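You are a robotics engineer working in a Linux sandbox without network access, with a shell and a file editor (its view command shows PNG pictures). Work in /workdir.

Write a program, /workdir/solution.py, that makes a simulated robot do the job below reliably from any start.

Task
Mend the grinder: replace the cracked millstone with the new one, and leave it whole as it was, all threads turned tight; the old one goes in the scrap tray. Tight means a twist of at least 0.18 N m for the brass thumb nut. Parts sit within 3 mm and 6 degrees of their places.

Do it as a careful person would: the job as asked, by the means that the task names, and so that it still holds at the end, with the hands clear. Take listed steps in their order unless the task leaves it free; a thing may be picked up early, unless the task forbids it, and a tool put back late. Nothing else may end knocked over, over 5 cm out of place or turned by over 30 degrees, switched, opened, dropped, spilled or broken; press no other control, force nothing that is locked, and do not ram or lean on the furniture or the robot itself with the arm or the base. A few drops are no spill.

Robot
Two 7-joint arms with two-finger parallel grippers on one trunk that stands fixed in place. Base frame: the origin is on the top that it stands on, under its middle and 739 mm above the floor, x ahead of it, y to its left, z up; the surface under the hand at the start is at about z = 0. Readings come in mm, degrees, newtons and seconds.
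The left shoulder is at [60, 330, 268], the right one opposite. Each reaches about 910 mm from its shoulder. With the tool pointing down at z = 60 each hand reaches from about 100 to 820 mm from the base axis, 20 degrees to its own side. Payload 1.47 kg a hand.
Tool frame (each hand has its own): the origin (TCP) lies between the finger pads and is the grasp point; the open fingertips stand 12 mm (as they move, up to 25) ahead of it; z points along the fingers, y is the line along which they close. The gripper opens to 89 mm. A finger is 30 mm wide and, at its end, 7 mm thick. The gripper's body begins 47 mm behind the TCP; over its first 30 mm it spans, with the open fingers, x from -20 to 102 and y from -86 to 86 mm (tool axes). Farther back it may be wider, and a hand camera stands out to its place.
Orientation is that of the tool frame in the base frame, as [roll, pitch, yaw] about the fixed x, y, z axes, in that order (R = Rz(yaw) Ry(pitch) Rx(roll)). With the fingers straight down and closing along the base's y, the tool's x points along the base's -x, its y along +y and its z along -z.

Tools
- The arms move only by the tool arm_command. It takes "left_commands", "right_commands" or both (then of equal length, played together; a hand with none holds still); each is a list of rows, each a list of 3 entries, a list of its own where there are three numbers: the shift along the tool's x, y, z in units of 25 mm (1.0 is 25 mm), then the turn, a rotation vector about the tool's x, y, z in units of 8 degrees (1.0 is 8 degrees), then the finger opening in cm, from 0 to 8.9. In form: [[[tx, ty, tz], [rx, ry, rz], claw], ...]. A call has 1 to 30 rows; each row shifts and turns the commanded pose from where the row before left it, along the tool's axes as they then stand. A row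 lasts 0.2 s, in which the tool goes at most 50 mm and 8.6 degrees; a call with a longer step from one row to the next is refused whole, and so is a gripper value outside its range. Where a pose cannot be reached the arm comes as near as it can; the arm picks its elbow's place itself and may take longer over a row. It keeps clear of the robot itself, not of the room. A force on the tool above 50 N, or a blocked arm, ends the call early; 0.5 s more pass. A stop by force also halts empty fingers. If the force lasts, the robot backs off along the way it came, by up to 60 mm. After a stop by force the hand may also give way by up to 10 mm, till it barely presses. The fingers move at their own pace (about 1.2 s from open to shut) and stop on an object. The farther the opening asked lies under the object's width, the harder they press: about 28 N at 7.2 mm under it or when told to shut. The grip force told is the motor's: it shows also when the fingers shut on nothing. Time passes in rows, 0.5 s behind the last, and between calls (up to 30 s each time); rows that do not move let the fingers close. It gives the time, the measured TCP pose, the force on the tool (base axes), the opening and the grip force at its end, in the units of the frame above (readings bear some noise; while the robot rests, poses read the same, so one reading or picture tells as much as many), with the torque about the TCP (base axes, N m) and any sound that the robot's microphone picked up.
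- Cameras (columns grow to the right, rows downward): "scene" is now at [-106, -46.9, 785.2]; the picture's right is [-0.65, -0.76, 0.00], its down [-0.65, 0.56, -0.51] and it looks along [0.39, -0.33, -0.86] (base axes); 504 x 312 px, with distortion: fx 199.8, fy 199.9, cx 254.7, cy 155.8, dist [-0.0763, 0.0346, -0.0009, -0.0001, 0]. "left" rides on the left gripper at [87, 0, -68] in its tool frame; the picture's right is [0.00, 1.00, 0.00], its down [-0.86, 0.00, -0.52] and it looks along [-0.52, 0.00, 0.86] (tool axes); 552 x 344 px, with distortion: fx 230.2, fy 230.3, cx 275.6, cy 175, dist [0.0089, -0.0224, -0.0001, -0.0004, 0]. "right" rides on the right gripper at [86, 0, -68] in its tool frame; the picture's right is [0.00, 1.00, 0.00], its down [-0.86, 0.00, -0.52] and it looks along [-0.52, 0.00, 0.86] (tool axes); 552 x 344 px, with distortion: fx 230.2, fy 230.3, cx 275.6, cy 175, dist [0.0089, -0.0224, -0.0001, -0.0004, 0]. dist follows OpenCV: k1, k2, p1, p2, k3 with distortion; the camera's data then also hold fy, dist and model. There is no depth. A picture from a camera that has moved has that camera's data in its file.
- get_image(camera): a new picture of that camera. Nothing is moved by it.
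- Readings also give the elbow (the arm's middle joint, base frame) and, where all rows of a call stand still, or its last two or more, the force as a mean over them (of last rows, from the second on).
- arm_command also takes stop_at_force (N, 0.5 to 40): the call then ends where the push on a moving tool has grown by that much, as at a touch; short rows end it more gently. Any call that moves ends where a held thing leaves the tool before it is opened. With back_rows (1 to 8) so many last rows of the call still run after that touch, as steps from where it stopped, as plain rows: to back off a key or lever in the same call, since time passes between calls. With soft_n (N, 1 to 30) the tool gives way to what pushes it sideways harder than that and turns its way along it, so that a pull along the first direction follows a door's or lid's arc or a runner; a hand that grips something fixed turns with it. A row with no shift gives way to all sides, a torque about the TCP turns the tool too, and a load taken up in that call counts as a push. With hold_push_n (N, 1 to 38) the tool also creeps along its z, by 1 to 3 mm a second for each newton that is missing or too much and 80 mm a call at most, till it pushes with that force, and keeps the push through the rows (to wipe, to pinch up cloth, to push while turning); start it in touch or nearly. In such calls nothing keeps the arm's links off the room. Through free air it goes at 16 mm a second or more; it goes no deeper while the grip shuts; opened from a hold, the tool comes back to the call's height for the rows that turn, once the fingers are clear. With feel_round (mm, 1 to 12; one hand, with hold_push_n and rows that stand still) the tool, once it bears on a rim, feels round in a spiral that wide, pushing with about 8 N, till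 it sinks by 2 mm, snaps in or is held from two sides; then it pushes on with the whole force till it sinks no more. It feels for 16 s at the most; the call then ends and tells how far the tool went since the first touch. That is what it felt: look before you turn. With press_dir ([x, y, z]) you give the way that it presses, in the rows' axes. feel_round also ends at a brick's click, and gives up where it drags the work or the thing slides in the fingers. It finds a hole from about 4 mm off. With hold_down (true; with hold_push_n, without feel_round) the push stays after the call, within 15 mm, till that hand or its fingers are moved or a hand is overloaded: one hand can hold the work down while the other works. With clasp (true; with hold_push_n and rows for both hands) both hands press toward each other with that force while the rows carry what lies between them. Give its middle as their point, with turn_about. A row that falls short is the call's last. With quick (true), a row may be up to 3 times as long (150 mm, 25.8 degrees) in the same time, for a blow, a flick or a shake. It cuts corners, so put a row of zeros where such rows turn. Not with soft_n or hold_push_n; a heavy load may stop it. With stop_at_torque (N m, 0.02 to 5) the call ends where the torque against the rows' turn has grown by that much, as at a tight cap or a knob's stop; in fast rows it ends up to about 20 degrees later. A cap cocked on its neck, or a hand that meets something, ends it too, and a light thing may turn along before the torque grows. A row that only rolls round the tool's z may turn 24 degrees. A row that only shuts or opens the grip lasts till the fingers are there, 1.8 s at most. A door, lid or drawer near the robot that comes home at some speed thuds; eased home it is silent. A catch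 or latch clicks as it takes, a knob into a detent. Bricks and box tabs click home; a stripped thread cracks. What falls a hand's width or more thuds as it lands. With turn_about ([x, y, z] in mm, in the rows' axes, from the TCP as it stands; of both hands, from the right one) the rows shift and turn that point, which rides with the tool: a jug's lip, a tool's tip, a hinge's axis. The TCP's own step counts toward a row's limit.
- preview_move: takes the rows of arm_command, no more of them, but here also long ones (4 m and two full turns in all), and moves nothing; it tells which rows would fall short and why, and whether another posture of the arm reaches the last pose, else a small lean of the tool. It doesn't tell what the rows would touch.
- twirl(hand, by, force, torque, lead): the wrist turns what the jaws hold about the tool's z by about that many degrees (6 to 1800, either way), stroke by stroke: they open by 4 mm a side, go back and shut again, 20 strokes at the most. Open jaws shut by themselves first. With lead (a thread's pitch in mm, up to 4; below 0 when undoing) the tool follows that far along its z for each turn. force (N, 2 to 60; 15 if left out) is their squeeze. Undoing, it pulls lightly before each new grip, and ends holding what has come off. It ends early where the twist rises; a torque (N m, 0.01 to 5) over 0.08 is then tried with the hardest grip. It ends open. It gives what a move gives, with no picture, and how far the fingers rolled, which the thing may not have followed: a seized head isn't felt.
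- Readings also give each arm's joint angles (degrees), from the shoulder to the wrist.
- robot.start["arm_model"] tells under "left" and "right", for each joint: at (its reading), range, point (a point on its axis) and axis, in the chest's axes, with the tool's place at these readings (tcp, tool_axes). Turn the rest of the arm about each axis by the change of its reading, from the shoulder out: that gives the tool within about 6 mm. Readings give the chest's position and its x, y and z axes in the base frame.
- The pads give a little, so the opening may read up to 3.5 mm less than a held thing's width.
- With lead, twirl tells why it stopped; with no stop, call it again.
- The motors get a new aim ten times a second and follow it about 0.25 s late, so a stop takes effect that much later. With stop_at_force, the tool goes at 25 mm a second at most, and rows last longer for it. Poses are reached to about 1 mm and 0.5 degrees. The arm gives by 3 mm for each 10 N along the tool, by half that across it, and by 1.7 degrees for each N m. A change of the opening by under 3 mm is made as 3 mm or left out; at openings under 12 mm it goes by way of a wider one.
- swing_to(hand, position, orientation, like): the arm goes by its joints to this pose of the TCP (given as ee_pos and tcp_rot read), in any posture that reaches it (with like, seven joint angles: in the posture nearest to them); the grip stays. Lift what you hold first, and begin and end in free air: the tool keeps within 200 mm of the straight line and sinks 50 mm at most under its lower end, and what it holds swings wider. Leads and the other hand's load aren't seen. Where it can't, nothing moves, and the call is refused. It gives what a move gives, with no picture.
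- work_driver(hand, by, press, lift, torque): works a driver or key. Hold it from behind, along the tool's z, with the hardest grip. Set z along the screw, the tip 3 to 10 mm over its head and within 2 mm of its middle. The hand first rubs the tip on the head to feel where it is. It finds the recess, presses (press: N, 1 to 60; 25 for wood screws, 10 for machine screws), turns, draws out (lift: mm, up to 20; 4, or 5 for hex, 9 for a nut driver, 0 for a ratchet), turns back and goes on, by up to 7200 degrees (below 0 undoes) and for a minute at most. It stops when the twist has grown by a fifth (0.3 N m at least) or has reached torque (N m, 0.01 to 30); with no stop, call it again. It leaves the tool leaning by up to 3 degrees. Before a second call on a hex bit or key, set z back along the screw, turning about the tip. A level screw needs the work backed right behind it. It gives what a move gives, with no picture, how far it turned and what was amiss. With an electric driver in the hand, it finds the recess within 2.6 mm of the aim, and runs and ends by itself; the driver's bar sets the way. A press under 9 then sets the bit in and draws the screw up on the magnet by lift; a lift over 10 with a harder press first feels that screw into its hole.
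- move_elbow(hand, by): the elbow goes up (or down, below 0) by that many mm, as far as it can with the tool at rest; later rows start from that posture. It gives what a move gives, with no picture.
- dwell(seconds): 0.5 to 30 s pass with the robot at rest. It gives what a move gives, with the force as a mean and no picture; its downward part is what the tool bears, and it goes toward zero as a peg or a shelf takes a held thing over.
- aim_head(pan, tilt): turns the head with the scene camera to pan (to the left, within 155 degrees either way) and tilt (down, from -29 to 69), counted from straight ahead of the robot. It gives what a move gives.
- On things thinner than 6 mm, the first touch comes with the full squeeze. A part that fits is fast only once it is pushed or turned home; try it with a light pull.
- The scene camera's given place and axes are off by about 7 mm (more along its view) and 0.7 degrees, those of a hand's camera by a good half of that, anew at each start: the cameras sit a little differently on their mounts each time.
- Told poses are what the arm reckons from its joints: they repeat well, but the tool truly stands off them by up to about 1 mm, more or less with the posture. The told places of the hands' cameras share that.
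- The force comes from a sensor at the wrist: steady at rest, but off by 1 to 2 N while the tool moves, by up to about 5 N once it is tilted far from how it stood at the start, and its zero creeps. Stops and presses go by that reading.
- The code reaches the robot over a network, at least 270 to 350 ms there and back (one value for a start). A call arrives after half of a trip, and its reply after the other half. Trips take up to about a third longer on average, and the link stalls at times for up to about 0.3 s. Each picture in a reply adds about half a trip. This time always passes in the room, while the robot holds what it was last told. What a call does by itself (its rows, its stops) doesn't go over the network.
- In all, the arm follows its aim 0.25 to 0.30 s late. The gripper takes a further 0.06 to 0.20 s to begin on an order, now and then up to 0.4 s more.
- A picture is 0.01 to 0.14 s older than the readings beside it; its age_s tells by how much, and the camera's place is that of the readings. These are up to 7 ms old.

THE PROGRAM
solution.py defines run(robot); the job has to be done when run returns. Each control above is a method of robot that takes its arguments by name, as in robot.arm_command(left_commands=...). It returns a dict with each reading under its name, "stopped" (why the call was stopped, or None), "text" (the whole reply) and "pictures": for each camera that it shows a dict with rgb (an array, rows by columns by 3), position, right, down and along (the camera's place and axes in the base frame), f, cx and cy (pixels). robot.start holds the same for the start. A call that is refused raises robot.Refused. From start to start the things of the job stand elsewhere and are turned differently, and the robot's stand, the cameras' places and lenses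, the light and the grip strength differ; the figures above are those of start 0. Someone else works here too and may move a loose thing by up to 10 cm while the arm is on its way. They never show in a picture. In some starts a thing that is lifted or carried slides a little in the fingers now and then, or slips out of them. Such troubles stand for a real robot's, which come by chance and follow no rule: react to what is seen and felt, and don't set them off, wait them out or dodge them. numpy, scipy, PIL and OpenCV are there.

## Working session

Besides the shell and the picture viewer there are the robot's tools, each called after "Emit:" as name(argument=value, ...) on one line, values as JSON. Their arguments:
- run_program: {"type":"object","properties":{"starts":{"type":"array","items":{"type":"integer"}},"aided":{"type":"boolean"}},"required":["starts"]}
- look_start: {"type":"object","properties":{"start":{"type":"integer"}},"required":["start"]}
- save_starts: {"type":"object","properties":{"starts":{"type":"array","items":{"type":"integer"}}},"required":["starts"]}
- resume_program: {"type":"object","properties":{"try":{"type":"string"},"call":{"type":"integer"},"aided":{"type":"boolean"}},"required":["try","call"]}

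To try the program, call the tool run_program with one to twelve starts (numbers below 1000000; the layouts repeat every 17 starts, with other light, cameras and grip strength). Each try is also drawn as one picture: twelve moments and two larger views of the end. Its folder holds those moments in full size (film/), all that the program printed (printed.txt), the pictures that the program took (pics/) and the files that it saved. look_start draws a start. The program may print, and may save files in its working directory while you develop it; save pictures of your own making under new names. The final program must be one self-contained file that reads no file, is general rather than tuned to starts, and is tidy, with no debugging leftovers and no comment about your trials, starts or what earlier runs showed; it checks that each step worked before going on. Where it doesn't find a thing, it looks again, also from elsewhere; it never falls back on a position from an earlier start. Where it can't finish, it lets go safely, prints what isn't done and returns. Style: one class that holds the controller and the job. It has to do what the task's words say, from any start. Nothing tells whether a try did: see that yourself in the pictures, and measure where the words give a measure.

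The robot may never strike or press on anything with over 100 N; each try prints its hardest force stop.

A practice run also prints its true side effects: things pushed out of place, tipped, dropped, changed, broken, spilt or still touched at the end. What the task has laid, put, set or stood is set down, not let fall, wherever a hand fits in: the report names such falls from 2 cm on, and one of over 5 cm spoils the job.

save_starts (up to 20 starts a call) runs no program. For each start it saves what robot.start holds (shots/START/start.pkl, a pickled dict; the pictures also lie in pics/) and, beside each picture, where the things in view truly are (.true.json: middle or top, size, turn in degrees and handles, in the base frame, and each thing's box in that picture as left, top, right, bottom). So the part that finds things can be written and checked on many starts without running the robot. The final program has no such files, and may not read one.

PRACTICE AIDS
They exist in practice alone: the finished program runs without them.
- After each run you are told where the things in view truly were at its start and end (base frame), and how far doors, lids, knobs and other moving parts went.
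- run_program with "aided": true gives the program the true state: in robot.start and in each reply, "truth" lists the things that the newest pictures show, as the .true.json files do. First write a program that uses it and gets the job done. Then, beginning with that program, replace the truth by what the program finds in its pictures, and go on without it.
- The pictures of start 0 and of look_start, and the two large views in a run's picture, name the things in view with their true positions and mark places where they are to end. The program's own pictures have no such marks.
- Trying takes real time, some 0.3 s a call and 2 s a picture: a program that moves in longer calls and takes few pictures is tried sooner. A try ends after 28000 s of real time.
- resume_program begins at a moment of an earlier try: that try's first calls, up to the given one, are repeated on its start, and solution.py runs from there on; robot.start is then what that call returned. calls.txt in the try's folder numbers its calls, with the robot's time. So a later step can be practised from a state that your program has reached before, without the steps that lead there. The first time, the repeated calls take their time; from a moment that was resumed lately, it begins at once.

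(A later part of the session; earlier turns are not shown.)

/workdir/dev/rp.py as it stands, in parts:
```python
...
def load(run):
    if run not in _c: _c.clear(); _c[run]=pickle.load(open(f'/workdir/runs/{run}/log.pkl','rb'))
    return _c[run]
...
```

```bash
cd /workdir && sed -n 270,560p src/b_job.py
```

```text
        if stop:
            raise LookupError(f"the {hand} hand was stopped on its way: {stop}")

    def way(self, hand, goal):
        """The stances on the way to the goal, or None where no way is free."""
        start, end = self.polar(hand, self.stance(hand)), self.polar(hand, goal)
        step, angle = (25.0, 5.5) if self.held else (40.0, 6.5)
        change = end - start
        length = np.linalg.norm([change[0], np.radians(change[1]) * max(start[0], end[0]), 2 * change[2]])
        count = int(max(length / step, np.hypot(change[1] + change[3], change[4]) / angle)) + 2
        t = np.linspace(0, 1, count)[:, None]
        arc = start + change * t
        arc[:, 2] = start[2] + change[2] * (t ** 3 if change[2] < 0 else 1 - (1 - t) ** 3)[:, 0]
        load = None
        if self.held:
            origin, axes = self.held.pose
            load = outline(SHAPES[self.held.name], np.array([0, 0, -500.0]), 15.0)[0] @ axes.T + origin
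        best = (-np.inf, None)
        for floor in (0, 150, 200, 250, 290, 330, 370, 420):
            if 0 < floor < arc[:, 2].min():
                continue
            level = np.c_[arc[:, :2], np.maximum(arc[:, 2], floor), arc[:, 3:]]
            legs = [np.linspace(a, b, int(abs(a[2] - b[2]) / step) + 2) for a, b in ((start, level[0]), (level[-1], end))]
            path = self.from_polar(hand, np.vstack([legs[0], level[1:-1], legs[1]]))
            joints, reached = postures(self.arms[hand], self.joints(hand), path[None])
            room = np.minimum(self.hand_clearance(hand, path, self.claw[hand] or self.opening(hand), load=load),
                              self.arm_clearance(hand, joints[0]))
            least = room.min() - min(room[0], room[-1], 25) if reached.all() else -np.inf
            if least > best[0] and room.min() > min(room[0] - 1, room[-1] - 1, 4):
                best = (least, path)
            if best[0] > -4:
                break
        path = best[1]
        return None if path is None else path[np.r_[False, np.abs(np.diff(path, axis=0)).max(1) > 1e-6]]

    # ------------------------------------------------------------------ looking

    def look(self, camera):
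        picture = self.robot.get_image(camera=camera)["pictures"][camera]
        rgb = picture["rgb"].astype(np.float32)
        if camera not in self.table_colour:
            colours = colour(rgb)
            reddish = (colours[..., 0] > 0.25) & (np.abs(colours[..., 1] - 0.2) < 0.27)
            if reddish.mean() < 0.02:
                raise RuntimeError(f"the {camera} camera doesn't show the table")
            self.table_colour[camera] = np.median(colours[reddish], 0)
        return SimpleNamespace(
            rgb=rgb, edges=edge_field(rgb), tints=tint_maps(rgb, self.table_colour[camera]), mount=self.mounts[camera],
            position=np.array(picture["position"], float),
            axes=np.array([picture["right"], picture["down"], picture["along"]], float),
            f=picture["f"], fy=picture.get("fy", picture["f"]), cx=picture["cx"], cy=picture["cy"],
            dist=picture.get("dist", [0] * 5), tool=self.tool(camera) if camera in HANDS else None,
            opening=self.opening(camera) if camera in HANDS else None,
            load=(SHAPES[self.held.name], self.load_pose()) if self.held else None)

    def shape(self, name):
        return stacked(self.stack) if name == "base" else SHAPES[name]

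    def spot(self, name, views):
        """The likeliest poses of a thing anywhere on the table, each with its score, the best first."""
        cells = self.room.cells[ndimage.binary_dilation(self.room.table, iterations=8)] * [1, 1, 0]
        origins = (cells[:, None] + [(0, 0, 0), (5, 5, 0), (0, 5, 0), (5, 0, 0)]).reshape(-1, 3)
        for other, pose in self.places.items():
            if other != name and other != "tray":
                origins = origins[np.linalg.norm((origins - pose[0])[:, :2], axis=1) > (75 if other == "base" else 30)]
        period = PERIODS.get(name, 15)
        yaws = np.arange(0, period, 15)
        scores = np.array([[likeness(view, name, origins, turn(yaw * UP)) for view in views] for yaw in yaws])
        total = (scores.max(1) + scores.sum(1) / len(views)) / 2
        found = []
        for _ in range(4):
            k, i = np.unravel_index(total.argmax(), total.shape)
            view = views[scores[k, :, i].argmax()]
            spins = 4 if name == "base" else 1
            tries = [match([view], self.shape(name), upright(origins[i], yaws[k] + 90 * spin), 14, 10 * (name in PERIODS))
                     for spin in range(spins)]
            pose, score = max(tries, key=lambda result: result[1])
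            found.append((pose, score * total[k, i]))
            total[:, np.linalg.norm(origins - origins[i], axis=1) < 45] = 0
        return sorted(found, key=lambda result: -result[1])

    def find(self, name, views):
        """Whether the views show the thing; its place is noted if they do."""
        pose, score = self.spot(name, views)[0]
        if score > FOUND[name == "base"]:
            self.places[name] = pose
            self.strayed.discard(name)
        return name not in self.strayed

    def survey(self):
        """Look the table over, from other sides too if need be, till all that has strayed is found."""
        views = []
        pan, tilt = self.robot.start["head pan, tilt"]
        for aside in (0, 35, -35):
            for hand in sorted(HANDS, key=lambda hand: hand != self.busy) if self.room else ():
                stance = self.from_polar(hand, self.polar(hand, self.rests[hand].stance) + [0, aside, 0, 0, 0])
                if self.way(hand, stance) is not None:
                    self.cross(hand, stance)
            if self.room:
                self.call("aim_head", pan=float(np.clip(pan + aside, -150, 150)), tilt=float(np.clip(tilt, 45, 68)))
            views += [self.look(camera) for camera in (*HANDS, "scene")]
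            if not self.room:
                self.map_room(views)
            if all([self.find(name, views) for name in sorted(self.strayed)]):
                return views
        raise RuntimeError(f"can't find the {' and the '.join(sorted(self.strayed))}")

    def calibrate(self, hand):
        """Find the camera's true place on the hand, by rolling the wrist over the grinder."""
        mount, shape = self.mounts[hand], stacked(self.stack)
        stance = self.from_polar(hand, self.polar(hand, np.r_[self.places["base"][0][:2], 295, 0, 0]) * [1, 1, 1, 0, 0])
        self.claw[hand] = 89
        self.travel(hand, stance)
        views, tries = [self.look(hand)], []
        for mount[2] in (-10, -5, 0, 5, 10):
            tries.append((*match(views, shape, self.places["base"], 32, 0), mount[2]))
        pose, _, mount[2] = max(tries, key=lambda result: result[1])
        steps = lattice(None, None, None, None, None, (180, 2))
        pose = shifted(pose, steps[edge_scores(views, shape, pose, steps).argmax()] * ("crank" in self.stack))
        pose, _, mount[:] = fit(views, shape, pose, (4, 4, 0, 0, 0, 3), mount_slack=(0, 0, 6, 0, 0, 0))
        stance[:3] = np.r_[pose[0][:2], 280]
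        self.line(hand, stance)
        joints, views = self.joints(hand), []
        sense = np.sign(arm_frames(self.arms[hand], joints[None])[3][0, 6, 2])
        for angle in (0, 14, 45, 88, -88, None):
            if angle is None:
                self.swing(hand, stance, joints)
                self.travel(hand, np.r_[stance[:2], 290, self.station_yaw if hand == self.worker else stance[3],
                                        LEAN * (hand == self.worker)])
            elif angle:
                self.swing(hand, stance + [0, 0, 0, angle, 0], joints + sense * angle * np.eye(7)[6])
            views.append(self.look(hand))
            for _ in range(2):
                pose, support, mount[:] = fit(views, shape, upright(pose[0] * [1, 1, 0], heading(pose[1][:, 0])),
                                              (4, 4, 0.5, 0, 0, 3), mount_slack=(4, 4, 5, 0.3, 0.3, 0.3))
        if support < 0.45:
            mount[:] = 0
            self.stray("base")
        self.places["base"] = pose
        self.calibrated.add(hand)

    def locate(self, name, view, reach=9):
        """Measure where a thing on the table stands, near where it should be."""
        origin, axes = self.places[name]
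        shape = SHAPES[name]
        pose, score = match([view], shape, (origin * [1, 1, 0], axes), reach, 10 * (name in PERIODS))
        pose, support, _ = fit([view], shape, pose, (3, 3, 1, 0, 0, 3 * (name in PERIODS)))
        if score < 0.45 or support < 0.4 or likeness(view, name, *pose) < 0.2:
            self.stray(name)
        self.places[name] = pose
        return pose

    def locate_base(self, view, slack):
        """Measure where the grinder stands, since it gives way to a push."""
        pose, score = match([view], stacked(self.stack), self.places["base"], 6, 0)
        if np.linalg.norm(pose[0] - self.places["base"][0]) < 2.5:
            pose = self.places["base"]
        else:
            slack = 2.0
        pose, support, _ = fit([view], stacked(self.stack, ["base"]), pose, (slack, slack, slack / 4, 0, 0, slack))
        if score < 0.4:
            self.stray("base")
        self.places["base"] = pose

    def locate_mounted(self, name, view):
        """Measure how a part sits on the grinder."""
        origin, axes = self.places["base"]
        pose, shape = (origin + SEATS[name] * UP, axes), stacked(self.stack, [name], -SEATS[name])
        steps, slack = lattice((1, 1), (1, 1), (3, 1)), (0.5, 0.5, 1, 0, 0, 0)
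        if name == "crank":
            steps, slack = lattice(None, None, (2, 1), None, None, (6, 1.5)), (0.3, 0.3, 0.5, 0, 0.5, 3)
            pose = shifted(pose, np.array([0, 0, 0, 0, CRANK_SAG, 0]))
        scores = edge_scores([view], shape, pose, steps)
        pose, support, _ = fit([view], shape, pose, slack, steps[scores.argmax()])
        if scores.max() < 0.4 or support < 0.35:
            raise LookupError(f"the {name} isn't in its seat")
        return pose

    def load_pose(self):
        position, axes = self.tool(self.held.hand)
        return position + axes @ self.held.pose[0], axes @ self.held.pose[1]

    def locate_load(self, view):
        """Measure how the held part lies in the fingers: it can slide along the pads and pivot between them."""
        shape, pose = SHAPES[self.held.name], self.load_pose()
        slack, start = np.array([0.5, 0.5, 0.5, 0, 0.3, 1.5 * (self.held.name == "crank")]), None
        near, wide = lattice((2, 1), (1, 1), (2, 1)), lattice((8, 1), None, (12, 1), None, (16, 4))
        scores = [edge_scores([view], shape, pose, steps) - np.abs(steps) @ [0.008, 0, 0.004, 0, 0.002, 0]
                  for steps in (near, wide)]
        if scores[1].max() > scores[0].max() + 0.05:
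            pose, slack = shifted(pose, wide[scores[1].argmax()]), slack * [3, 1, 3, 1, 8, 1]
        else:
            start = near[scores[0].argmax()]
        (origin, axes), support, _ = fit([view], shape, pose, slack, start)
        if support < 0.3:
            raise LookupError(f"the {self.held.name} doesn't lie well in the fingers")
        position, tool = self.tool(self.held.hand)
        self.held.pose = (origin - position) @ tool, tool.T @ axes

    # ------------------------------------------------------------------ choosing grips and places

    @staticmethod
    def grip_stances(name, origins, yaws, lean, height=None):
        """The stances that grip a part standing level at the origins; the crank points away from the camera."""
        width, usual, _ = GRIPS[name]
        rise = (usual if height is None else height) + fingertip(width) * np.cos(np.radians(lean)) + 15 * np.sin(np.radians(lean))
        origins, yaws = np.broadcast_arrays(np.atleast_2d(origins), np.reshape(yaws, (-1, 1)))
        return np.c_[origins + rise * UP, yaws[:, 0], np.full(len(yaws), lean)]

    @staticmethod
    def wide(name):
        return min(GRIPS[name][0] + 22, 89)

    def choose_station(self):
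        """Pick the arm that does the work, and the side from which it reaches in under the spindle's top."""
        origin, axes = self.places["base"]
        best = (-np.inf, None, None)
        for hand in HANDS:
            azimuth = heading(origin - self.arms[hand].points[0])
            distance = np.linalg.norm((origin - self.arms[hand].points[0])[:2])
            tops = [self.grip_stances("nut", origin + SEATS["nut"] * UP, azimuth + np.array([0, -90, 90]), 0),
                    self.grip_stances("crank", origin + SEATS["crank"] * UP, heading(-axes[:, 0]), 0)]
            top = self.rate(hand, np.vstack(tops)[:, None] + np.outer([55, 0], np.eye(5)[2]), 50, ["base"]).min()
            offs = np.arange(-150, 151, 15)
            low = self.grip_stances("new millstone", origin + SEATS["new millstone"] * UP, azimuth + offs, LEAN)
            room = np.minimum(self.rate(hand, low[:, None] + np.outer([170, 85, 0], np.eye(5)[2]), 89, ["base"]), top)
            merit = np.minimum(room, 20) - 0.02 * np.abs(offs) - 0.02 * distance + 0.1 * room
            if merit.max() > best[0] and room[merit.argmax()] > 0:
                best = (merit.max(), hand, azimuth + offs[merit.argmax()])
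        if best[1] is None:
            raise RuntimeError("neither arm has room to work on the grinder")
        _, self.worker, self.station_yaw = best

    def choose_grip(self, name, pose, hand, lean, skip, yaws=None):
        """The roomiest stance that grips the part at the pose, and the room it has."""
        if yaws is None:
            yaws = [heading(-pose[1][:, 0])] if name == "crank" else heading(pose[1][:, 0]) + np.arange(0, 360, 10)
        low = lean == 0 and "stone" in name
        stances = self.grip_stances(name, pose[0], yaws, lean, 3 if low else None)
        room = self.rate(hand, stances[:, None] + np.outer([HOVER, 0], np.eye(5)[2]), self.wide(name), skip)
        off = np.abs(self.polar(hand, stances)[:, 3])
        room[off > 172] = -1000
        merit = np.minimum(room, 20) + 0.1 * room - 0.02 * off + 4 * (np.arange(len(room)) == 0) * (name in self.parked)
        return stances[merit.argmax()], room[merit.argmax()]

    def choose_spot(self, name, needs):
        """A free place near the grinder for the part, as a pose. needs lists the (hand, lean) that must reach it."""
        hand, lean = needs[0]
        cells = self.room.cells[::3, ::3][self.room.margin[::3, ::3] > 75] * [1, 1, 0]
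        distance = np.linalg.norm(cells - self.arms[hand].points[0] * [1, 1, 0], axis=1)
        cells = cells[(distance > 240) & (distance < 640)]
        radius = 75 if name == "crank" else GRIPS[name][0] / 2
        free = self.gaps(hand, cells + 10 * UP, [name]) - radius
        azimuths = self.polar(hand, np.c_[cells, 0 * cells[:, :2]])[:, 1]
        sweep = np.abs(azimuths - heading(self.places["base"][0] - self.arms[hand].points[0]))
        cost = 0.06 * np.linalg.norm(cells - self.places["base"][0], axis=1) - 0.3 * np.minimum(free, 80)
        cost += 0.05 * sweep + np.maximum(np.abs(azimuths) - 110, 0)
        for other in ("new millstone", "tray"):
            if other in self.places and other != name:
                cost += 0.3 * np.maximum(190 - np.linalg.norm(cells - self.places[other][0], axis=1), 0)
        for spoilt in self.spoilt:
            free[np.linalg.norm(cells - spoilt, axis=1) < 80] = 0
        keep = np.argsort(np.where(free > 30, cost, np.inf))[:min(90, (free > 30).sum())]
        offs = np.arange(-150, 151, 30)
        origins, cost, azimuths = (np.repeat(values[keep], len(offs), 0) for values in (cells, cost, azimuths))
        offs = np.tile(offs, len(keep))
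        stances = self.grip_stances(name, origins, azimuths + offs, lean)
        room = self.rate(hand, stances[:, None] + np.outer([HOVER, 0], np.eye(5)[2]), self.wide(name), [name])
        for k in np.argsort(np.where(room > 12, cost + 0.04 * np.abs(offs) - 0.7 * room, np.inf))[:min(60, (room > 12).sum())]:
            pose = upright(origins[k], stances[k, 3] + 180 * (name == "crank"))
            if (all(self.choose_grip(name, pose, *need, [name])[1] > 12 for need in needs[1:])
                    and self.way(hand, stances[k] + lifted(HOVER)) is not None):
                return pose
        raise RuntimeError(f"there is no free place for the {name}")

    def load_stance(self, origin, yaw):
        """The stance with this yaw in which the held part stands level at the origin."""
        offset, axes = self.held.pose
        stance = np.r_[origin, yaw, np.degrees(np.arctan2(-axes[0, 2], -axes[2, 2]))]
        stance[:3] -= attitudes(stance) @ offset
        return stance

    # ------------------------------------------------------------------ taking and setting down

    def close_on(self, name, hand, pose):
        """Shut the fingers on the part that stands at the pose."""
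        self.set_claw(hand, 0)
        if abs(self.opening(hand) - GRIPS[name][0]) > 5:
            self.set_claw(hand, self.wide(name))
            raise LookupError(f"the fingers didn't get the {name}")
        position, axes = self.tool(hand)
```

```bash
cd /workdir && for f in dev/t6.py dev/fake.py dev/data.py dev/t10.py dev/bias3.py dev/rp.py dev/replay.py dev/lg.sh dev/lf.sh; do echo "## $f"; cat $f; done
```

```text
## dev/t6.py
from fake import *
import time
ims=[]
for s in [int(a) for a in sys.argv[1:]] or range(17):
    j,V,T=job_for(s); t0=time.time(); vs=V['survey']; j.map_room(vs); out=[]
    for name,tn in (('base','grinder base'),('tray','tray'),('new millstone','new millstone')): j.places[name]=upright([*T[tn]['centre'][:2],0],T[tn]['yaw'])
    j.map_room(vs); j.choose_station(); h=j.worker
    o=j.places['base'][0]; out=[h,round(wrap(j.station_yaw-heading(o-j.arms[h].points[0]))),'wall',round(heading(j.room.wall[0]))]; arrows=[]
    def cross(st,tag,hand=h):
        j.follow=lambda hand,path: put(j,hand,path[-1]) or out.append(f'{tag}:{path[:,2].max():.0f}'*int(path[:,2].max()>max(path[0,2],path[-1,2])+15))
        try: j.cross(hand,st)
        except LookupError: out.append(tag+':NOWAY'); put(j,hand,st)
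    for name in j.stack[:1:-1]:
        st,hov=j.over_grinder(name); j.claw[h]=j.wide(name); cross(hov,'to'+name[:3]); put(j,h,st); j.state[h+'_opening']=GRIPS[name][0]; j.set_claw=lambda h,o:None
        j.close_on(name,h,(o+SEATS[name]*UP,j.places['base'][1])); j.claw[h]=0; j.stack.remove(name); put(j,h,hov)
        p=j.choose_spot(name,[(h,GRIPS[name][2])]); yaw=heading(p[1][:,0])+180*(name=='crank'); cross(j.load_stance(p[0]+HOVER*UP,yaw),'park'+name[:3])
        j.places[name]=p; j.held=None; arrows.append((p[0],yaw))
    j.stack.remove('cracked millstone'); n='cracked millstone'; tr=j.places['tray']; fl=tr[0]+4*UP,tr[1]
    out+=['tray',[round(j.choose_grip(n,fl,k,l,['tray'])[1]) for k,l in ((h,LEAN),('left',0),('right',0))]]; n='new millstone'
    out+=['new',[round(j.choose_grip(n,j.places[n],k,l,[n])[1]) for k,l in ((h,LEAN),('left',0),('right',0))]]
    print(s,*[o for o in out if o!=''],round(time.time()-t0))
    im,P=draw(j,T)
    for p,y in arrows+[(o,j.station_yaw)]: cv2.line(im,P(*p[:2]),P(*(p+110*bearing(y))[:2]),(255,255,0),1)
    ims.append(im[40:-40,50:-30])
save(ims,4)
## dev/fake.py
import sys; sys.path[:0]=['/workdir/dev']
exec(open('/workdir/src/a_head.py').read()+open('/workdir/src/b_job.py').read())
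from data import *
class Fake:
    Refused=ValueError
    def __init__(s,start): s.start=start; s.next=None
    def get_image(s,camera): return s.next
def job_for(s):
    l,T=survey(s); r=Fake(l[0][2]); j=GrinderJob(r); V={}
    for t,c,rep in l[1:]:
        r.next=rep
        if c!='scene':
            p=rep['pictures'][c]; ax=np.array([p['right'],p['down'],p['along']]); R=Rotation.from_matrix(ax.T@np.array([[0,1,0],[-0.857,0,-0.5153],[-0.5153,0,0.857]])).as_matrix()
            j.state[c+'_ee_pos']=np.array(p['position'])-R@[86.5,0,-68]; j.state[c+'_tcp_rot']=Rotation.from_matrix(R).as_euler('xyz',degrees=True)
            if t=='survey': j.rests[c]=SimpleNamespace(stance=j.stance(c),joints=j.natural_postures(c,j.stance(c)[None,None])[0][0,0])
        V.setdefault(t,[]).append(j.look(c))
    for h in HANDS: rest(j,h)
    return j,V,T
def put(j,h,st):
    j.state[h+'_ee_pos']=st[:3]; j.state[h+'_tcp_rot']=Rotation.from_matrix(attitudes(st)).as_euler('xyz',degrees=True); j.state[h+'_joint angles']=j.natural_postures(h,st[None,None])[0][0,0]
def rest(j,h): put(j,h,j.rests[h].stance)
def draw(j,T=None):
    H=(j.room.gaps<0).sum(-1)*10
    im=np.zeros(H.shape+(3,),np.uint8); im[j.room.table]=(60,80,140); im[H>0]=np.stack([H*0+100,H*.9,H*.9],-1)[H>0]
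    im=cv2.resize(im[::-1,::-1],None,fx=2,fy=2,interpolation=0)
    P=lambda x,y:(int((1095-y)/5),int((1095-x)/5))
    n,d=j.room.wall; t=np.array([-n[1],n[0],0]); cv2.line(im,P(*(n*d+900*t)[:2]),P(*(n*d-900*t)[:2]),(0,0,255),1)
    for k,(o,A) in j.places.items():
        pts=outline(SHAPES[k],np.array([0,0,900.]),6)[0]@A.T+o
        for p in pts: cv2.circle(im,P(*p[:2]),0,(0,255,0))
    if T and 'grinder leaflet' in T:
        x=T['grinder leaflet']; b=cv2.boxPoints(((x['centre'][0],x['centre'][1]),tuple(x['size'][:2]),x['yaw'])); cv2.polylines(im,[np.array([P(*p) for p in b])],True,(255,255,255),1)
    for y in (330,-330): cv2.circle(im,P(60,y),10,(255,0,0),1)
    return im,P
def save(ims,cols):
    while len(ims)%cols: ims.append(ims[0]*0)
    cv2.imwrite('/workdir/view/b.png',np.vstack([np.hstack(ims[i:i+cols]) for i in range(0,len(ims),cols)]))
## dev/data.py
import pickle,glob,numpy as np
def survey(s):
    l=pickle.load(open(f'/workdir/runs/{"013" if s<9 else "014"}_start{s}/log.pkl','rb'))
    T={}
    for t,c,r in l:
        for x in r.get('truth',[]): T[x['name']]=x
    T['tray']=dict(centre=T['scrap']['top'],yaw=T['scrap']['yaw'])
    return l,T
## dev/t10.py
from fake import *
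np.set_printoptions(precision=1,suppress=True,linewidth=200)
import fake,time
_outline=outline
def outline(shape,eye,spacing):
    if 'lines' not in shape: return _outline(shape,eye,spacing)
    P,T=[],[]
    for a,b in shape['lines']:
        a,b=np.array(a,float),np.array(b,float); n=max(int(np.linalg.norm(b-a)/spacing*3),1)
        P.append(a+(b-a)*(np.arange(n)[:,None]+.5)/n); T.append(np.tile((b-a)/np.linalg.norm(b-a),(n,1)))
    return np.vstack(P),np.vstack(T)
fake.outline=outline
def fingers(w,tip=11.3,th=7.6,hx=15,di=0.3):
    L=[]
    for s in(-1,1):
        y=s*(w+di); o=s*(w+th)
        L+=[((-hx,y,-22),(-hx,y,tip-2)),((-hx+2,y,tip),(hx-4,y,tip)),((hx,s*(w+2),tip-.6),(hx,s*(w+th-1.5),tip-.6)),((hx,o,tip-2),(hx,o,tip-12))]
    return dict(lines=L,turned=[],blocks=[])
A=turn([0,0,0])@np.array([[0,1,0],[-np.cos(np.radians(31)),0,-np.sin(np.radians(31))],[-np.sin(np.radians(31)),0,np.cos(np.radians(31))]])
res=[[] for _ in range(4)]
for s in range(17):
    j,V,T=job_for(s); out={}; t0=time.time()
    l,_=survey(s); cams=[c for t,c,r in l[1:]]; vs=[v for t in V for v in V[t]]
    for v in vs:
        if v.tool is None: continue
        h='left' if v.mount is j.mounts['left'] else 'right'
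        R=v.axes.T@A; pose=(v.position-R@[86.5,0,-68],R); v.tool=None; v.mount=np.zeros(6); sh=fingers(44.4)
        for rng in ((14,2),(2,.7)):
            steps=lattice(rng,rng,rng); sc=edge_scores([v],sh,pose,steps)
            v.mount[:3]-=v.axes@(pose[1]@steps[sc.argmax(),:3])
        _,sup,m=fit([v],sh,pose,np.zeros(6),mount_slack=(20,20,20,0,0,.5)); v.mount=m
        out.setdefault(h,[]).append(np.r_[m[[0,1,2,5]],sup,sc.max()])
        for k in range(4):
          for q in (0,1):
            P,Tt=outline(dict(lines=[sh['lines'][4*q+k]]),None,2); px,nm=across(v,P@R.T+pose[0],Tt@R.T); gap,cl=nearest_edges(v,px,nm,1.5); res[k].append(np.median(gap)*(2*q-1))
    print(s,*[f'{h} {len(a)} med {np.median(a,0)[:4]} maxdev {np.abs(a-np.median(a,0)).max(0)[:4]} minsup {np.min(a,0)[4]:.2f}' for h,a in out.items()],round(time.time()-t0,1))
print([(round(np.median(g),2),round(np.std(g),2)) for g in res])
## dev/bias3.py
from rp import *
import glob
rows=[]
for pat in sys.argv[1:]:
 for r in sorted(glob.glob(f'/workdir/runs/{pat}*/log.pkl')):
    run=r.split('/')[-2]; D=load(run); L,C=D['log'],D['ctx']
    for i,c in enumerate(C):
        h=c['worker']
        if 'result' in c and c['fn']=='locate_load' and i+1<len(C) and C[i+1]['fn']=='locate_base' and C[i+1]['call']==c['call']:
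            j,v,_=setup(run,c); name=j.held.name; p0,R0=j.tool(h); Y=turn(j.stance(h)[3]*UP)
            es=[]
            for n in range(c['call']-1,len(L)):
                if L[n][0]=='get_image' and n==c['call']: continue
                if n>c['call'] and (L[n][0]!='arm_command' or L[n][1].get('stop_at_force')!=2) or len(es)>5: break
                rep=L[n][2]; p=np.array(rep[h+'_ee_pos']); R=Rotation.from_euler('xyz',rep[h+'_tcp_rot'],degrees=True).as_matrix()
                class P: truth={t['name']:t for t in rep.get('truth',[])}
                a,b=true_pose(P,name),true_pose(P,'base')
                off=c['after']['held'].pose
                if a and b: es.append((a[0]-b[0]-(R@off[1]@[37.5,0,0] if name=='crank' else 0))-(p+R@off[0]-p0-R0@off[0]))
            if not es: continue
            true=np.mean(es,0)
            S0=c['result'][1]; B0=C[i+1]['result'][1]
            S1=fit([v],SHAPES[name],S0,(5,2,5,0,0.3,0))[0]
            S2=fit([v],SHAPES[name],S0,(5,2,5,0.3,1,0))[0]
            sh=stacked(j.stack,['base'])
            def top(sl):
                o,A=fit([v],stacked(j.stack,['base'],-205),(B0[0]+205*UP,B0[1]),sl)[0]; return o,A
            B1=top((3,3,3,0.2,0.2,1)); B2=top((3,3,3,1,1,1))
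            f=lambda x:(x@Y)[:2]
            row=[f(S0[0]-B0[0]-true),f(S1[0]-S0[0]),f(S2[0]-S0[0]),f(B1[0]-B0[0]),f(B2[0]-B0[0]),f(S1[0]-B1[0]-true),f(S1[0]-B2[0]-true)]
            print(run,name[:4],len(es),'old',row[0],'dS',row[1],row[2],'dB',row[3],row[4],'tilt',np.degrees(f(B2[1][:,2])),'new',row[5],row[6])
## dev/rp.py
"""Replay helpers: contexts of the locate calls of a dev run."""
import sys,pickle,copy; sys.path[:0]=['/workdir/dev']
exec(open('/workdir/src/a_head.py').read()+open('/workdir/src/b_job.py').read())
np.set_printoptions(precision=1, suppress=True, linewidth=220)
import re
_t=open('/workdir/dev/tail.py').read(); exec(_t[_t.index('TRUE ='):_t.index('def run(robot)')])
class Fake:
    Refused=ValueError
    def __init__(s,start): s.start=start; s.next=None
    def get_image(s,camera): return s.next
_c={}
def load(run):
    if run not in _c: _c.clear(); _c[run]=pickle.load(open(f'/workdir/runs/{run}/log.pkl','rb'))
    return _c[run]
def setup(run,c):
    L=load(run)['log']; r=Fake(L[0][2]); j=GrinderJob(r); c=copy.deepcopy(c)
    j.state.update(c['state']); j.stack=c['stack']; j.places=c['places']; j.held=c['held']; j.worker=c['worker']; j.mounts=c['mounts']; j.table_colour=c['colour']
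    n=c['call']
    while L[n][0]!='get_image': n-=1
    r.next=L[n][2]; r.truth=c['truth']; return j,j.look(L[n][1]['camera']),r
def overlay(v,items,sc=4,size=(70,70),centre=None,gam=0.6,flip=True,sp=2.5,txt=''):
    allp=[]
    for shape,pose in items:
        P,_=in_sight(v,shape,pose,sp); allp.append(project(v,P@pose[1].T+pose[0]))
    c=(allp[0].min(0)+allp[0].max(0))/2 if centre is None else centre
    M=np.array([[-sc,0,sc*(size[0]+c[0])],[0,-sc,sc*(size[1]+c[1])]],float)
    im=cv2.warpAffine((255*(v.rgb[...,::-1]/255.)**gam).astype(np.uint8),M,(int(2*sc*size[0]),int(2*sc*size[1])),flags=cv2.INTER_CUBIC)
    for q,col in zip(allp,[(255,255,0),(0,0,255),(0,255,0)]):
        for u in q@M[:,:2].T+M[:,2]: cv2.circle(im,(int(round(u[0])),int(round(u[1]))),1,col,-1)
    cv2.putText(im,txt,(4,14),0,0.5,(0,255,255),1)
    return im
def save(ims,cols):
    while len(ims)%cols: ims.append(ims[0]*0)
    cv2.imwrite('/workdir/view/b.png',np.vstack([np.hstack(ims[i:i+cols]) for i in range(0,len(ims),cols)]))
def show(run,c,sc=3,size=(80,80)):
    j,v,r=setup(run,c); items=[]
    name='base' if c['fn']=='locate_base' else j.held.name if c['fn']=='locate_load' else c['args'][0]
    shape=stacked(j.stack,['base']) if name=='base' else stacked(j.stack,[name],-SEATS[name]) if c['fn']=='locate_mounted' else SHAPES[name]
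    prior=j.load_pose() if c['fn']=='locate_load' else (j.places['base'][0]+SEATS[name]*UP,j.places['base'][1]) if c['fn']=='locate_mounted' else j.places[name]
    if 'result' in c: items.append((shape,c['result'][1]))
    items.append((shape,prior))
    return overlay(v,items,sc,size,txt=f"{run} #{c['call']} {c['fn'][7:]} {name}")
if __name__=='__main__':
    ims=[]; sc=float(sys.argv[1]); 
    for a in sys.argv[2:]:
        run,calls=a.split(':')
        for k in calls.split(','):
            for c in load(run)['ctx']:
                if c['call']==int(re.sub('[a-z]','',k)) and (k[-1].isdigit() or (c['fn']+'_t')[7]==k[-1]): ims.append(show(run,c,sc,(240/sc,240/sc)))
    save(ims,min(3,len(ims)))
## dev/replay.py
"""Run the job offline against a run's recorded replies, up to a call."""
from rp import *
class End(Exception): pass
class Replay:
    Refused=ValueError
    def __init__(s,run,upto): s.L=load(run)['log']; s.start=s.L[0][2]; s.n=0; s.upto=min(upto,len(s.L)-1)
    def __getattr__(s,name):
        def f(**k):
            if s.n>=s.upto: raise End
            s.n+=1; nm,_,rep=s.L[s.n]; assert nm==name,(s.n,nm,name)
            if isinstance(rep,str): raise ValueError(rep)
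            return rep
        return f
def replay(run,upto):
    j=GrinderJob(Replay(run,upto))
    try: j.run()
    except End: pass
    return j
## dev/lg.sh
#!/bin/bash
# lg.sh run from to : log lines between two call numbers
awk -v a=$2 -v b=${3:-99999} '{ if (match($0,/#[0-9]+ /)) n=substr($0,RSTART+1,RLENGTH-2)+0; if (n>=a && n<=b && $0 !~ /pic (left|right|scene)$/ && $0 !~ /^ *(File|~|\^|try:|self\.|Traceback|raise)/) print }' /workdir/runs/$1/log.txt | sed -E 's/ +/ /g; s/\[ /[/g; s/stopped in row/row/; s/\((left|right) hand\)//; s/the force on the tool changed.*/force/; s/stop_at_force/saf/; s/true yaw/ty/' | cut -c1-${W:-200}
## dev/lf.sh
#!/bin/bash
W=175 /workdir/dev/lg.sh "$@" | sed -E 's/yaw [-0-9.]+ tilt 0.0 //; s/ [0-9.]+s$//; s/ Tz [-0-9.]+//; s/ cmd / /; s/: the force on the tool cha.*/ force/; s/ ty [-0-9.]+ tilt 0 / /; s/.match.: /m/; s/.fit.: /f/'
```

```bash
cd /workdir && dev/lf.sh 018_start7 0 9999 | awk '/> put_on/{c++} c>=5' | cut -c1-190 | head -90; grep -h -A1 twirl runs/018_start7/log.txt | cut -c1-600; cat runs/018_start7/printed.txt | tail -20 | cut -c1-400
```

```text
> put_on
 #260 615s r n=18 [163.9 -157.6 291.7] [58. 38.3 0.1] F [0. 0.1 0.8] op 56.0 
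 = locate_load hopper at [163.7 -157.5 233. ] yaw 58.0 tilt 0.5 ERR [-0.6 0.2 0. ] ty -47.0 tilt 1 {f0.71} off [36.4 -0.3 46. ]
 = locate_base base at [165.9 -158.4 -0.1] ERR [0.4 0.4 -0.1] {m0.67, f0.49}
 #262 620s r n=19 saf=2 [166.5 -158.5 208. ] [58.1 38.3 0.2] F [0.2 0.2 0.7] op 56.0 
 #263 624s r n=18 saf=2 [166.7 -158.4 194.2] [58.1 38.3 0.1] F [-0.4 0. 2.4] op 56.0 STOP row 15  force
 > release_seated
 #264 625s r n=1 [166.6 -158.4 194.2] [58.1 38.3 0.1] F [-0.6 0.1 2. ] op 71.6 
 #265 627s r n=4 [166.6 -158. 239.3] [58.2 38.4 0.1] F [-0.5 0.2 1.7] op 71.6 
 = locate_base base at [165.7 -158.6 -0.1] ERR [0.2 0.4 -0.1] {m0.7, f0.63}
 = locate_mounted hopper at [165.9 -158.7 134.7] ERR [-0.6 -0.3 -0.3] {f0.75}
 #267 629s r n=4 [167.3 -158.3 291.7] [58.2 38.5 0.1] F [-0.3 -0.2 1.6] op 80.3 
> fetch crank
 > pick crank right 0
 #268 633s r n=15 [369.5 132. 96.6] [56.4 -0. -0.2] F [0.1 -0.7 0.1] op 42.3 
 = locate crank at [370.4 131.1 0.2] ERR [0.2 -0.4 0.2] {m0.79, f0.79}
 #270 638s r n=15 saf=4.0 [369.7 131. 26.7] [55.9 -0.1 -0.2] F [-0.3 -0.5 0.3] op 42.3 
 #271 639s r n=1 [369.7 130.9 26.9] [56. -0.1 -0.2] F [-0.1 -0.5 0.2] op 19.1 
 #272 641s r n=5 [369.8 131.4 97.2] [56. -0.1 0.3] F [-0.2 -0.5 -0.7] op 19.1 
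> put_on
 #273 646s r n=21 [166.2 -158.7 276.7] [134.1 -0.3 -0.5] F [-0.1 -0.7 -0.7] op 19.1 
 = locate_load crank at [165.5 -158.3 249.6] yaw -45.8 tilt 0.3 ERR [0.1 0.3 -0.5] {f0.65} off [0.6 0. 27.1]
 = locate_base base at [166.2 -158.2 -0.1] ERR [0.5 -0.7 -0.1] {m0.79, f0.65}
 #275 651s r n=28 saf=2 [166.4 -158.7 236.2] [135. -0. 0.1] F [-0.6 -0.8 0.1] op 19.1 STOP row 16  force
 #276 653s r n=21 saf=2 [166.6 -158.2 236.7] [135. -0. 0.1] F [-0.6 -0.4 0.6] op 19.1 STOP row 8 : force
 #277 658s r n=22 saf=2 [166.9 -159.3 225.8] [134.5 -0.5 -0. ] F [-0.4 -0.5 0.6] op 19.1 STOP row 20  force
 > release_seated
 #278 660s r n=1 [166.9 -159.3 225.8] [134.5 -0.5 -0. ] F [-0.3 -0.2 0.2] op 34.5 
 #279 661s r n=4 [167. -159.3 271.2] [134.6 -0.5 0. ] F [-0.4 -0.4 -0.3] op 34.5 
 = locate_base base at [166.2 -158.1 0. ] ERR [0.5 -0.8 0. ] {m0.73, f0.66}
 = locate_mounted crank at [166.2 -158.2 199.1] yaw -45.6 tilt 5.9 ERR [-0. 0.4 -0.9] ty -45.0 tilt 5 {f0.55}
 #281 663s r n=1 [167. -159.3 275.3] [134.5 -0.5 0. ] F [-0.2 -0.4 -0.1] op 42.3 
> fetch nut
 > pick nut right 0
 #282 667s r n=12 [250.6 10.9 97.2] [60.7 -0. -0.1] F [0. -0.9 0. ] op 48.4 
 = locate nut at [250.4 10.4 -0.1] ERR [0.6 -0.1 -0.1] {m0.98, f0.76}
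 #284 671s r n=16 saf=4.0 [250.5 10.8 27. ] [60.9 -0.1 0.4] F [0. -0.4 0.2] op 48.4 
 #285 673s r n=1 [250.5 10.8 27.1] [60.9 -0.1 0.4] F [-0.2 -0.6 0.1] op 26.1 
 #286 675s r n=5 [250.5 9.8 96.4] [60.9 -0.2 -0.1] F [-0.1 -0.5 -1.1] op 26.1 
> put_on
 #287 679s r n=18 [166.5 -157.8 287.6] [146.4 -0.2 0. ] F [-0.4 -0.1 -0.7] op 26.1 
 = locate_load nut at [166.6 -158. 260.3] yaw 146.4 tilt 0.4 ERR [0.3 0.2 -0.7] {f0.7} off [-0.3 -0.1 27.3]
 = locate_base base at [166.2 -158. 0. ] ERR [0.4 -0.9 0. ] {m0.76, f0.65}
 #289 684s r n=18 saf=2 [166. -158.3 243.8] [146.3 -0.1 -0.1] F [-0.4 -1.1 0.1] op 26.1 STOP row 17  force
 > start_thread
 #290 687s r n=9 hold_push_n=3 [166.6 -158.9 243.7] [-29. -0. 0.1] F [1.7 -3.6 1.3] op 26.1 
 #291 688s r n=10 saf=4 [166.6 -158.9 243.7] [-29.3 -0.1 0.1] F [2. -3.4 1. ] op 26.1 STOP row 4 : force
 #292 690s r n=1 [166.1 -158.2 243.6] [-28.8 -0.1 0.1] F [0.3 -0.7 -0.2] op 41.2 
 > run_down
 #293 693s r n=9 [166.4 -158. 243.3] [143.6 -0. -0.4] F [0.1 -0.7 -0.3] op 41.2 
 #294 694s r n=1 [166. -158.3 243.3] [148. -0.1 0.2] F [-0.3 -0.6 0. ] op 41.2 
 #295 695s r n=1 [166. -158.4 243.7] [148.1 -0.1 -0. ] F [-0.9 -1.1 0.3] op 26.1 
 #296 699s r n=10 stop_at_torque=0.08 [166.7 -158.9 243.3] [-32.4 -0.3 -0. ] F [5.6 -5.1 0. ] op 26.1 
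 #297 701s r n=1 [166.7 -158.9 243.3] [-32.6 -0.3 0.1] F [-0.3 -0.6 0.2] op 39.1 
 #298 704s r n=9 [166.1 -158.1 243.8] [144.1 -0.1 0.1] F [0. -0.5 0.2] op 39.1 
 #299 705s r n=1 [165.8 -158.4 242.8] [148.2 -0.1 0.1] F [-0.2 -0.3 -0.2] op 39.1 
 #300 707s r n=1 [165.8 -158.6 242.9] [148.1 -0.1 -0. ] F [-0.6 -1. 0.1] op 26.1 
 #301 711s r n=10 stop_at_torque=0.08 [166.8 -158.8 242.3] [-32.3 -0.2 0.1] F [2.2 -4.1 0. ] op 26.1 
 #302 713s r n=1 [166.8 -158.8 242.3] [-32.6 -0.2 -0. ] F [-0.1 -0.4 0. ] op 39.1 
 #303 716s r n=9 [165.6 -157.9 242.9] [144. -0. 0.1] F [-0.2 -0.4 0.3] op 39.1 
 #304 717s r n=1 [166.4 -158.8 242.9] [148. -0. 0.1] F [-0.2 -0.5 -0.1] op 39.1 
 #305 718s r n=1 [166.4 -158.9 242.9] [147.9 0. 0.1] F [-0.4 -0.7 0.1] op 26.1 
 #306 723s r n=10 stop_at_torque=0.08 [166.4 -158.8 242.5] [-31.9 0.1 0.1] F [0.2 0.6 -3. ] op 26.1 
 #307 725s r n=1 [166.6 -158.5 243.1] [-31.9 0.1 0.1] F [0.2 -0.3 0.1] op 39.1 
 #308 728s r n=9 [166.3 -158.4 243.4] [143.3 0.1 0.1] F [0.1 -0.5 -0.1] op 39.1 
 #309 729s r n=1 [166.1 -158.3 241.7] [148.1 0.2 0. ] F [-0.2 -0.4 0.2] op 39.1 
 #310 731s r n=1 [166. -158.4 241.7] [148.1 0.2 0. ] F [-0.3 -0.6 0.4] op 26.1 
 #311 735s r n=10 stop_at_torque=0.08 [166.5 -158.7 241.2] [-32.4 0.1 0.1] F [2.6 -3.9 0.8] op 26.1 
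 #312 737s r n=1 [166.5 -158.7 241.2] [-32.6 0.1 -0. ] F [-0.1 -0.5 0.1] op 39.1 
 #313 739s r n=9 [165.7 -158.1 242. ] [144.1 0.2 -0.1] F [0.1 -0.5 0.2] op 39.1 
 #314 740s r n=1 [165.8 -158.3 240.9] [147.8 -0.4 -0.2] F [0.3 -0.6 0. ] op 39.1 
 #315 742s r n=1 [165.9 -158.1 241.7] [147.8 -0.4 -0.4] F [-1.3 -3.8 0.7] op 26.1 
 #316 745s r n=10 stop_at_torque=0.08 [166.8 -158.9 241.1] [-32.2 -0.1 -0.2] F [3. -3. 0.9] op 26.1 
 #317 747s r n=1 [166.8 -158.9 241. ] [-32.3 -0.1 -0.2] F [0.2 0. 0.3] op 39.1 
 #318 750s r n=9 [167. -158.3 241.4] [143.3 -0.4 -0.1] F [-0.3 -0.2 0. ] op 39.1 
 #319 751s r n=1 [165.5 -157.6 240.8] [148.3 0.1 -0.2] F [0.3 -0.7 -0.1] op 39.1 
 #320 752s r n=1 [165.3 -157.9 240.8] [148.2 0.1 -0.3] F [-1.1 -2.3 0.2] op 26.1 
 #321 756s r n=10 stop_at_torque=0.08 [167.3 -159.3 240.2] [-31.9 -0.5 0.1] F [5.8 -4.2 -0.2] op 26.1 
 #322 758s r n=1 [167.4 -159.3 240.2] [-32.1 -0.4 0.1] F [0. -0.3 -0.2] op 39.1 
 #323 760s r n=9 [165.6 -158.2 240.9] [143.4 -0. 0.1] F [0. -0.3 0.2] op 39.1 
 #324 762s r n=1 [165.6 -158.3 240.7] [148.3 0.3 0. ] F [0.6 0. 0. ] op 39.1 
 #325 763s r n=1 [165.6 -158.2 240.7] [148.2 0.3 -0. ] F [0.4 0.1 0.1] op 26.1 
 #326 768s r n=10 stop_at_torque=0.08 [166.8 -158.9 240.4] [-32.2 -0. -0. ] F [2.2 -3.1 0.1] op 26.1 
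 #327 770s r n=1 [166.8 -158.9 240.3] [-32.4 -0.1 0. ] F [0.1 -0.1 0.3] op 39.1 
 #328 772s r n=9 [166.3 -158.2 240.1] [143.6 -0. -0. ] F [-0.4 -0.3 0.4] op 39.1 
 #329 774s r n=1 [166.3 -158.1 240.4] [148.3 0.1 0.1] F [0.1 -0.1 -0.1] op 39.1 
 #330 775s r n=1 [166.1 -158.4 240.4] [148.2 0.1 0. ] F [-1.1 -2.3 0.4] op 26.1 
 #331 779s r n=10 stop_at_torque=0.08 [166.6 -158.7 239.9] [-31.9 -0. 0.1] F [4.2 -2.8 0. ] op 26.1 
 #332 781s r n=1 [166.6 -158.7 239.8] [-32.3 -0. 0.1] F [-0.2 -0.3 0. ] op 39.1 
 #333 784s r n=9 [166. -158.2 240.3] [143.9 -0. 0. ] F [0.2 -0.1 -0.2] op 39.1 
    #25 88s twirl r by=-40 force=40 lead=-1 [ 166.2 -158.6  238.2] [97.4  0.   0. ] F [-0.2  0.1  0.6] Tz -0.01 op 41.2 
         fingers rolled: -40.0 | strokes: 2
--
      #350 831s twirl r by=180 force=40 torque=0.26 lead=1 [ 166.  -159.   238.2] [75.7 -0.2  0. ] F [ 0.3 -0.2  0.2] Tz -0.01 op 41.5 STOP the twist at the wrist rose to the torque asked for
           fingers rolled: 10.0 | strokes: 2
calls 355 time 840.3 cpu 41
```

```bash
cd /workdir && python - <<'E'
import pickle
D=pickle.load(open('runs/018_start7/log.pkl','rb')); L=D['log']
s=L[0][2]; print([k for k in s]); print({k:(v if k!='rgb' else v.shape) for k,v in s['pictures']['left'].items()})
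print([k for k in L[1][2]], L[1][2]['pictures'].keys())
for t in s['truth']: print({k:v for k,v in t.items() if k!='box'})
E
```

```text
['stopped', 'text', 'time_s', 'left_ee_pos', 'left_tcp_rot', 'left_ft_force', 'left_ft_torque', 'left_opening', 'left_grasp_force', 'left_joint angles', 'left_elbow', 'right_ee_pos', 'right_tcp_rot', 'right_ft_force', 'right_ft_torque', 'right_opening', 'right_grasp_force', 'right_joint angles', 'right_elbow', 'chest position', 'chest axes', 'head pan, tilt', 'truth', 'pictures', 'arm_model']
{'position': array([233.3, -22.9, 499.5]), 'right': array([5.0e-04, 1.0e+00, 3.3e-03]), 'down': array([ 0.8569, -0.0022,  0.5155]), 'along': array([ 0.5155,  0.0026, -0.8569]), 'f': 230.2, 'cx': 275.6, 'cy': 175.0, 'fy': 230.3, 'dist': array([ 0.0089, -0.0224, -0.0001, -0.0004,  0.    ]), 'model': 'radial', 'age_s': 0.051, 'rgb': (344, 552, 3)}
['stopped', 'text', 'time_s', 'left_ee_pos', 'left_tcp_rot', 'left_ft_force', 'left_ft_torque', 'left_opening', 'left_grasp_force', 'left_joint angles', 'left_elbow', 'right_ee_pos', 'right_tcp_rot', 'right_ft_force', 'right_ft_torque', 'right_opening', 'right_grasp_force', 'right_joint angles', 'right_elbow', "left joints allow a turn about the tool's z of", 'chest position', 'chest axes', 'head pan, tilt', 'truth', 'pictures'] dict_keys([])
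{'name': 'new millstone', 'centre': [195.0, -338.0, 9.0], 'size': [58.0, 58.0, 18.0], 'yaw': -61.0, 'tilt': 0, 'foot_top_z': [0.0, 18.0]}
{'name': 'grey runner stone', 'centre': [166.0, -159.0, 112.0], 'size': [58.0, 58.0, 18.0], 'yaw': -45.0, 'tilt': 0, 'foot_top_z': [103.0, 121.0]}
{'name': 'stone cover', 'centre': [166.0, -159.0, 116.0], 'size': [71.0, 71.0, 62.0], 'yaw': -45.0, 'tilt': 0, 'foot_top_z': [85.0, 147.0]}
{'name': 'grinder hopper', 'centre': [166.0, -159.0, 163.0], 'size': [58.0, 58.0, 56.0], 'yaw': -45.0, 'tilt': 0, 'foot_top_z': [135.0, 191.0]}
{'name': 'grinder crank', 'centre': [193.0, -186.0, 219.0], 'size': [94.0, 22.0, 40.0], 'yaw': -45.0, 'tilt': 0, 'foot_top_z': [199.0, 239.0]}
{'name': 'brass thumb nut', 'centre': [166.0, -159.0, 219.0], 'size': [28.0, 28.0, 16.0], 'yaw': -45.0, 'tilt': 0, 'foot_top_z': [211.0, 227.0]}
{'name': 'scrap', 'top': [326.0, -490.0, 4.0], 'size': [124.0, 104.0], 'yaw': -29.0}
{'name': 'grinder leaflet', 'centre': [507.0, -252.0, 133.0], 'size': [420.0, 193.0, 265.0], 'yaw': -40.0, 'tilt': 0, 'foot_top_z': [0.0, 265.0]}
{'name': 'scrap tray', 'centre': [326.0, -490.0, 11.0], 'size': [130.0, 110.0, 22.0], 'yaw': -29.0, 'tilt': 0, 'foot_top_z': [0.0, 22.0]}
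```

View /workdir/start0/pics/000_scene.png

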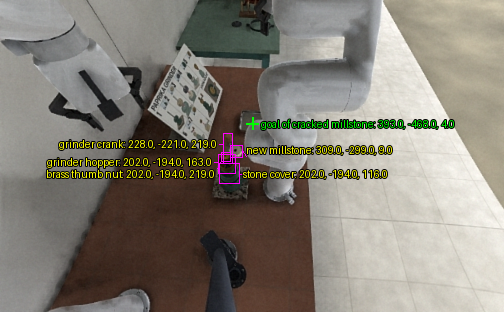

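```bash
cd /workdir && ls runs/018_start7 runs/018_start7/film; cat runs/018_start7/*.txt | grep -v '^ *#\|^ *[>=]' | head -5; ls runs/*.png | tail -3
```

```text
runs/018_start7:
calls.txt
film
film.png
log.pkl
log.txt
pics
printed.txt
solution.py

runs/018_start7/film:
00_0s.png
01_29s.png
02_89s.png
03_115s.png
04_147s.png
05_188s.png
06_264s.png
07_336s.png
08_420s.png
09_525s.png
10_725s.png
11_840s.png
1 5.1 s arm_command
2 11.6 s arm_command
3 11.9 s get_image
4 12.4 s get_image
5 12.9 s get_imagels: cannot access 'runs/*.png': No such file or directory
```

```bash
cd /workdir && python - <<'E'
import cv2,glob,pickle,numpy as np
best=[]
for s in (0,1,2,3,6,7,8,9):
    D=pickle.load(open(f'runs/018_start{s}/log.pkl','rb'))
    for n,(nm,k,r) in enumerate(D['log']):
        if nm=='get_image' and k['camera']!='scene':
            im=r['pictures'][k['camera']]['rgb']
            for t in r.get('truth',[]):
                if 'leaflet' in t['name'] and 'box' in t:
                    b=t['box']; b=list(b.values())[0] if isinstance(b,dict) else b
                    best.append(((b[2]-b[0])*(b[3]-b[1]),s,n,im))
print(len(best))
if not best:
    for s in (0,1,7):
        D=pickle.load(open(f'runs/018_start{s}/log.pkl','rb'))
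        for n,(nm,k,r) in enumerate(D['log']):
            if nm=='get_image' and k['camera']!='scene':
                im=r['pictures'][k['camera']]['rgb']; best.append(((im.min(-1)>150).sum(),s,n,im))
best.sort(key=lambda x:-x[0])
ims=[cv2.resize(b[3][::-1,::-1,::-1],None,fx=1.5,fy=1.5,interpolation=cv2.INTER_CUBIC) for b in best[:4]]
print([(b[1],b[2]) for b in best[:4]])
cv2.imwrite('view/b.png',np.vstack([np.hstack(ims[:2]),np.hstack(ims[2:])]))
E
```

```text
0
[(0, 4), (0, 137), (0, 169), (0, 153)]
```

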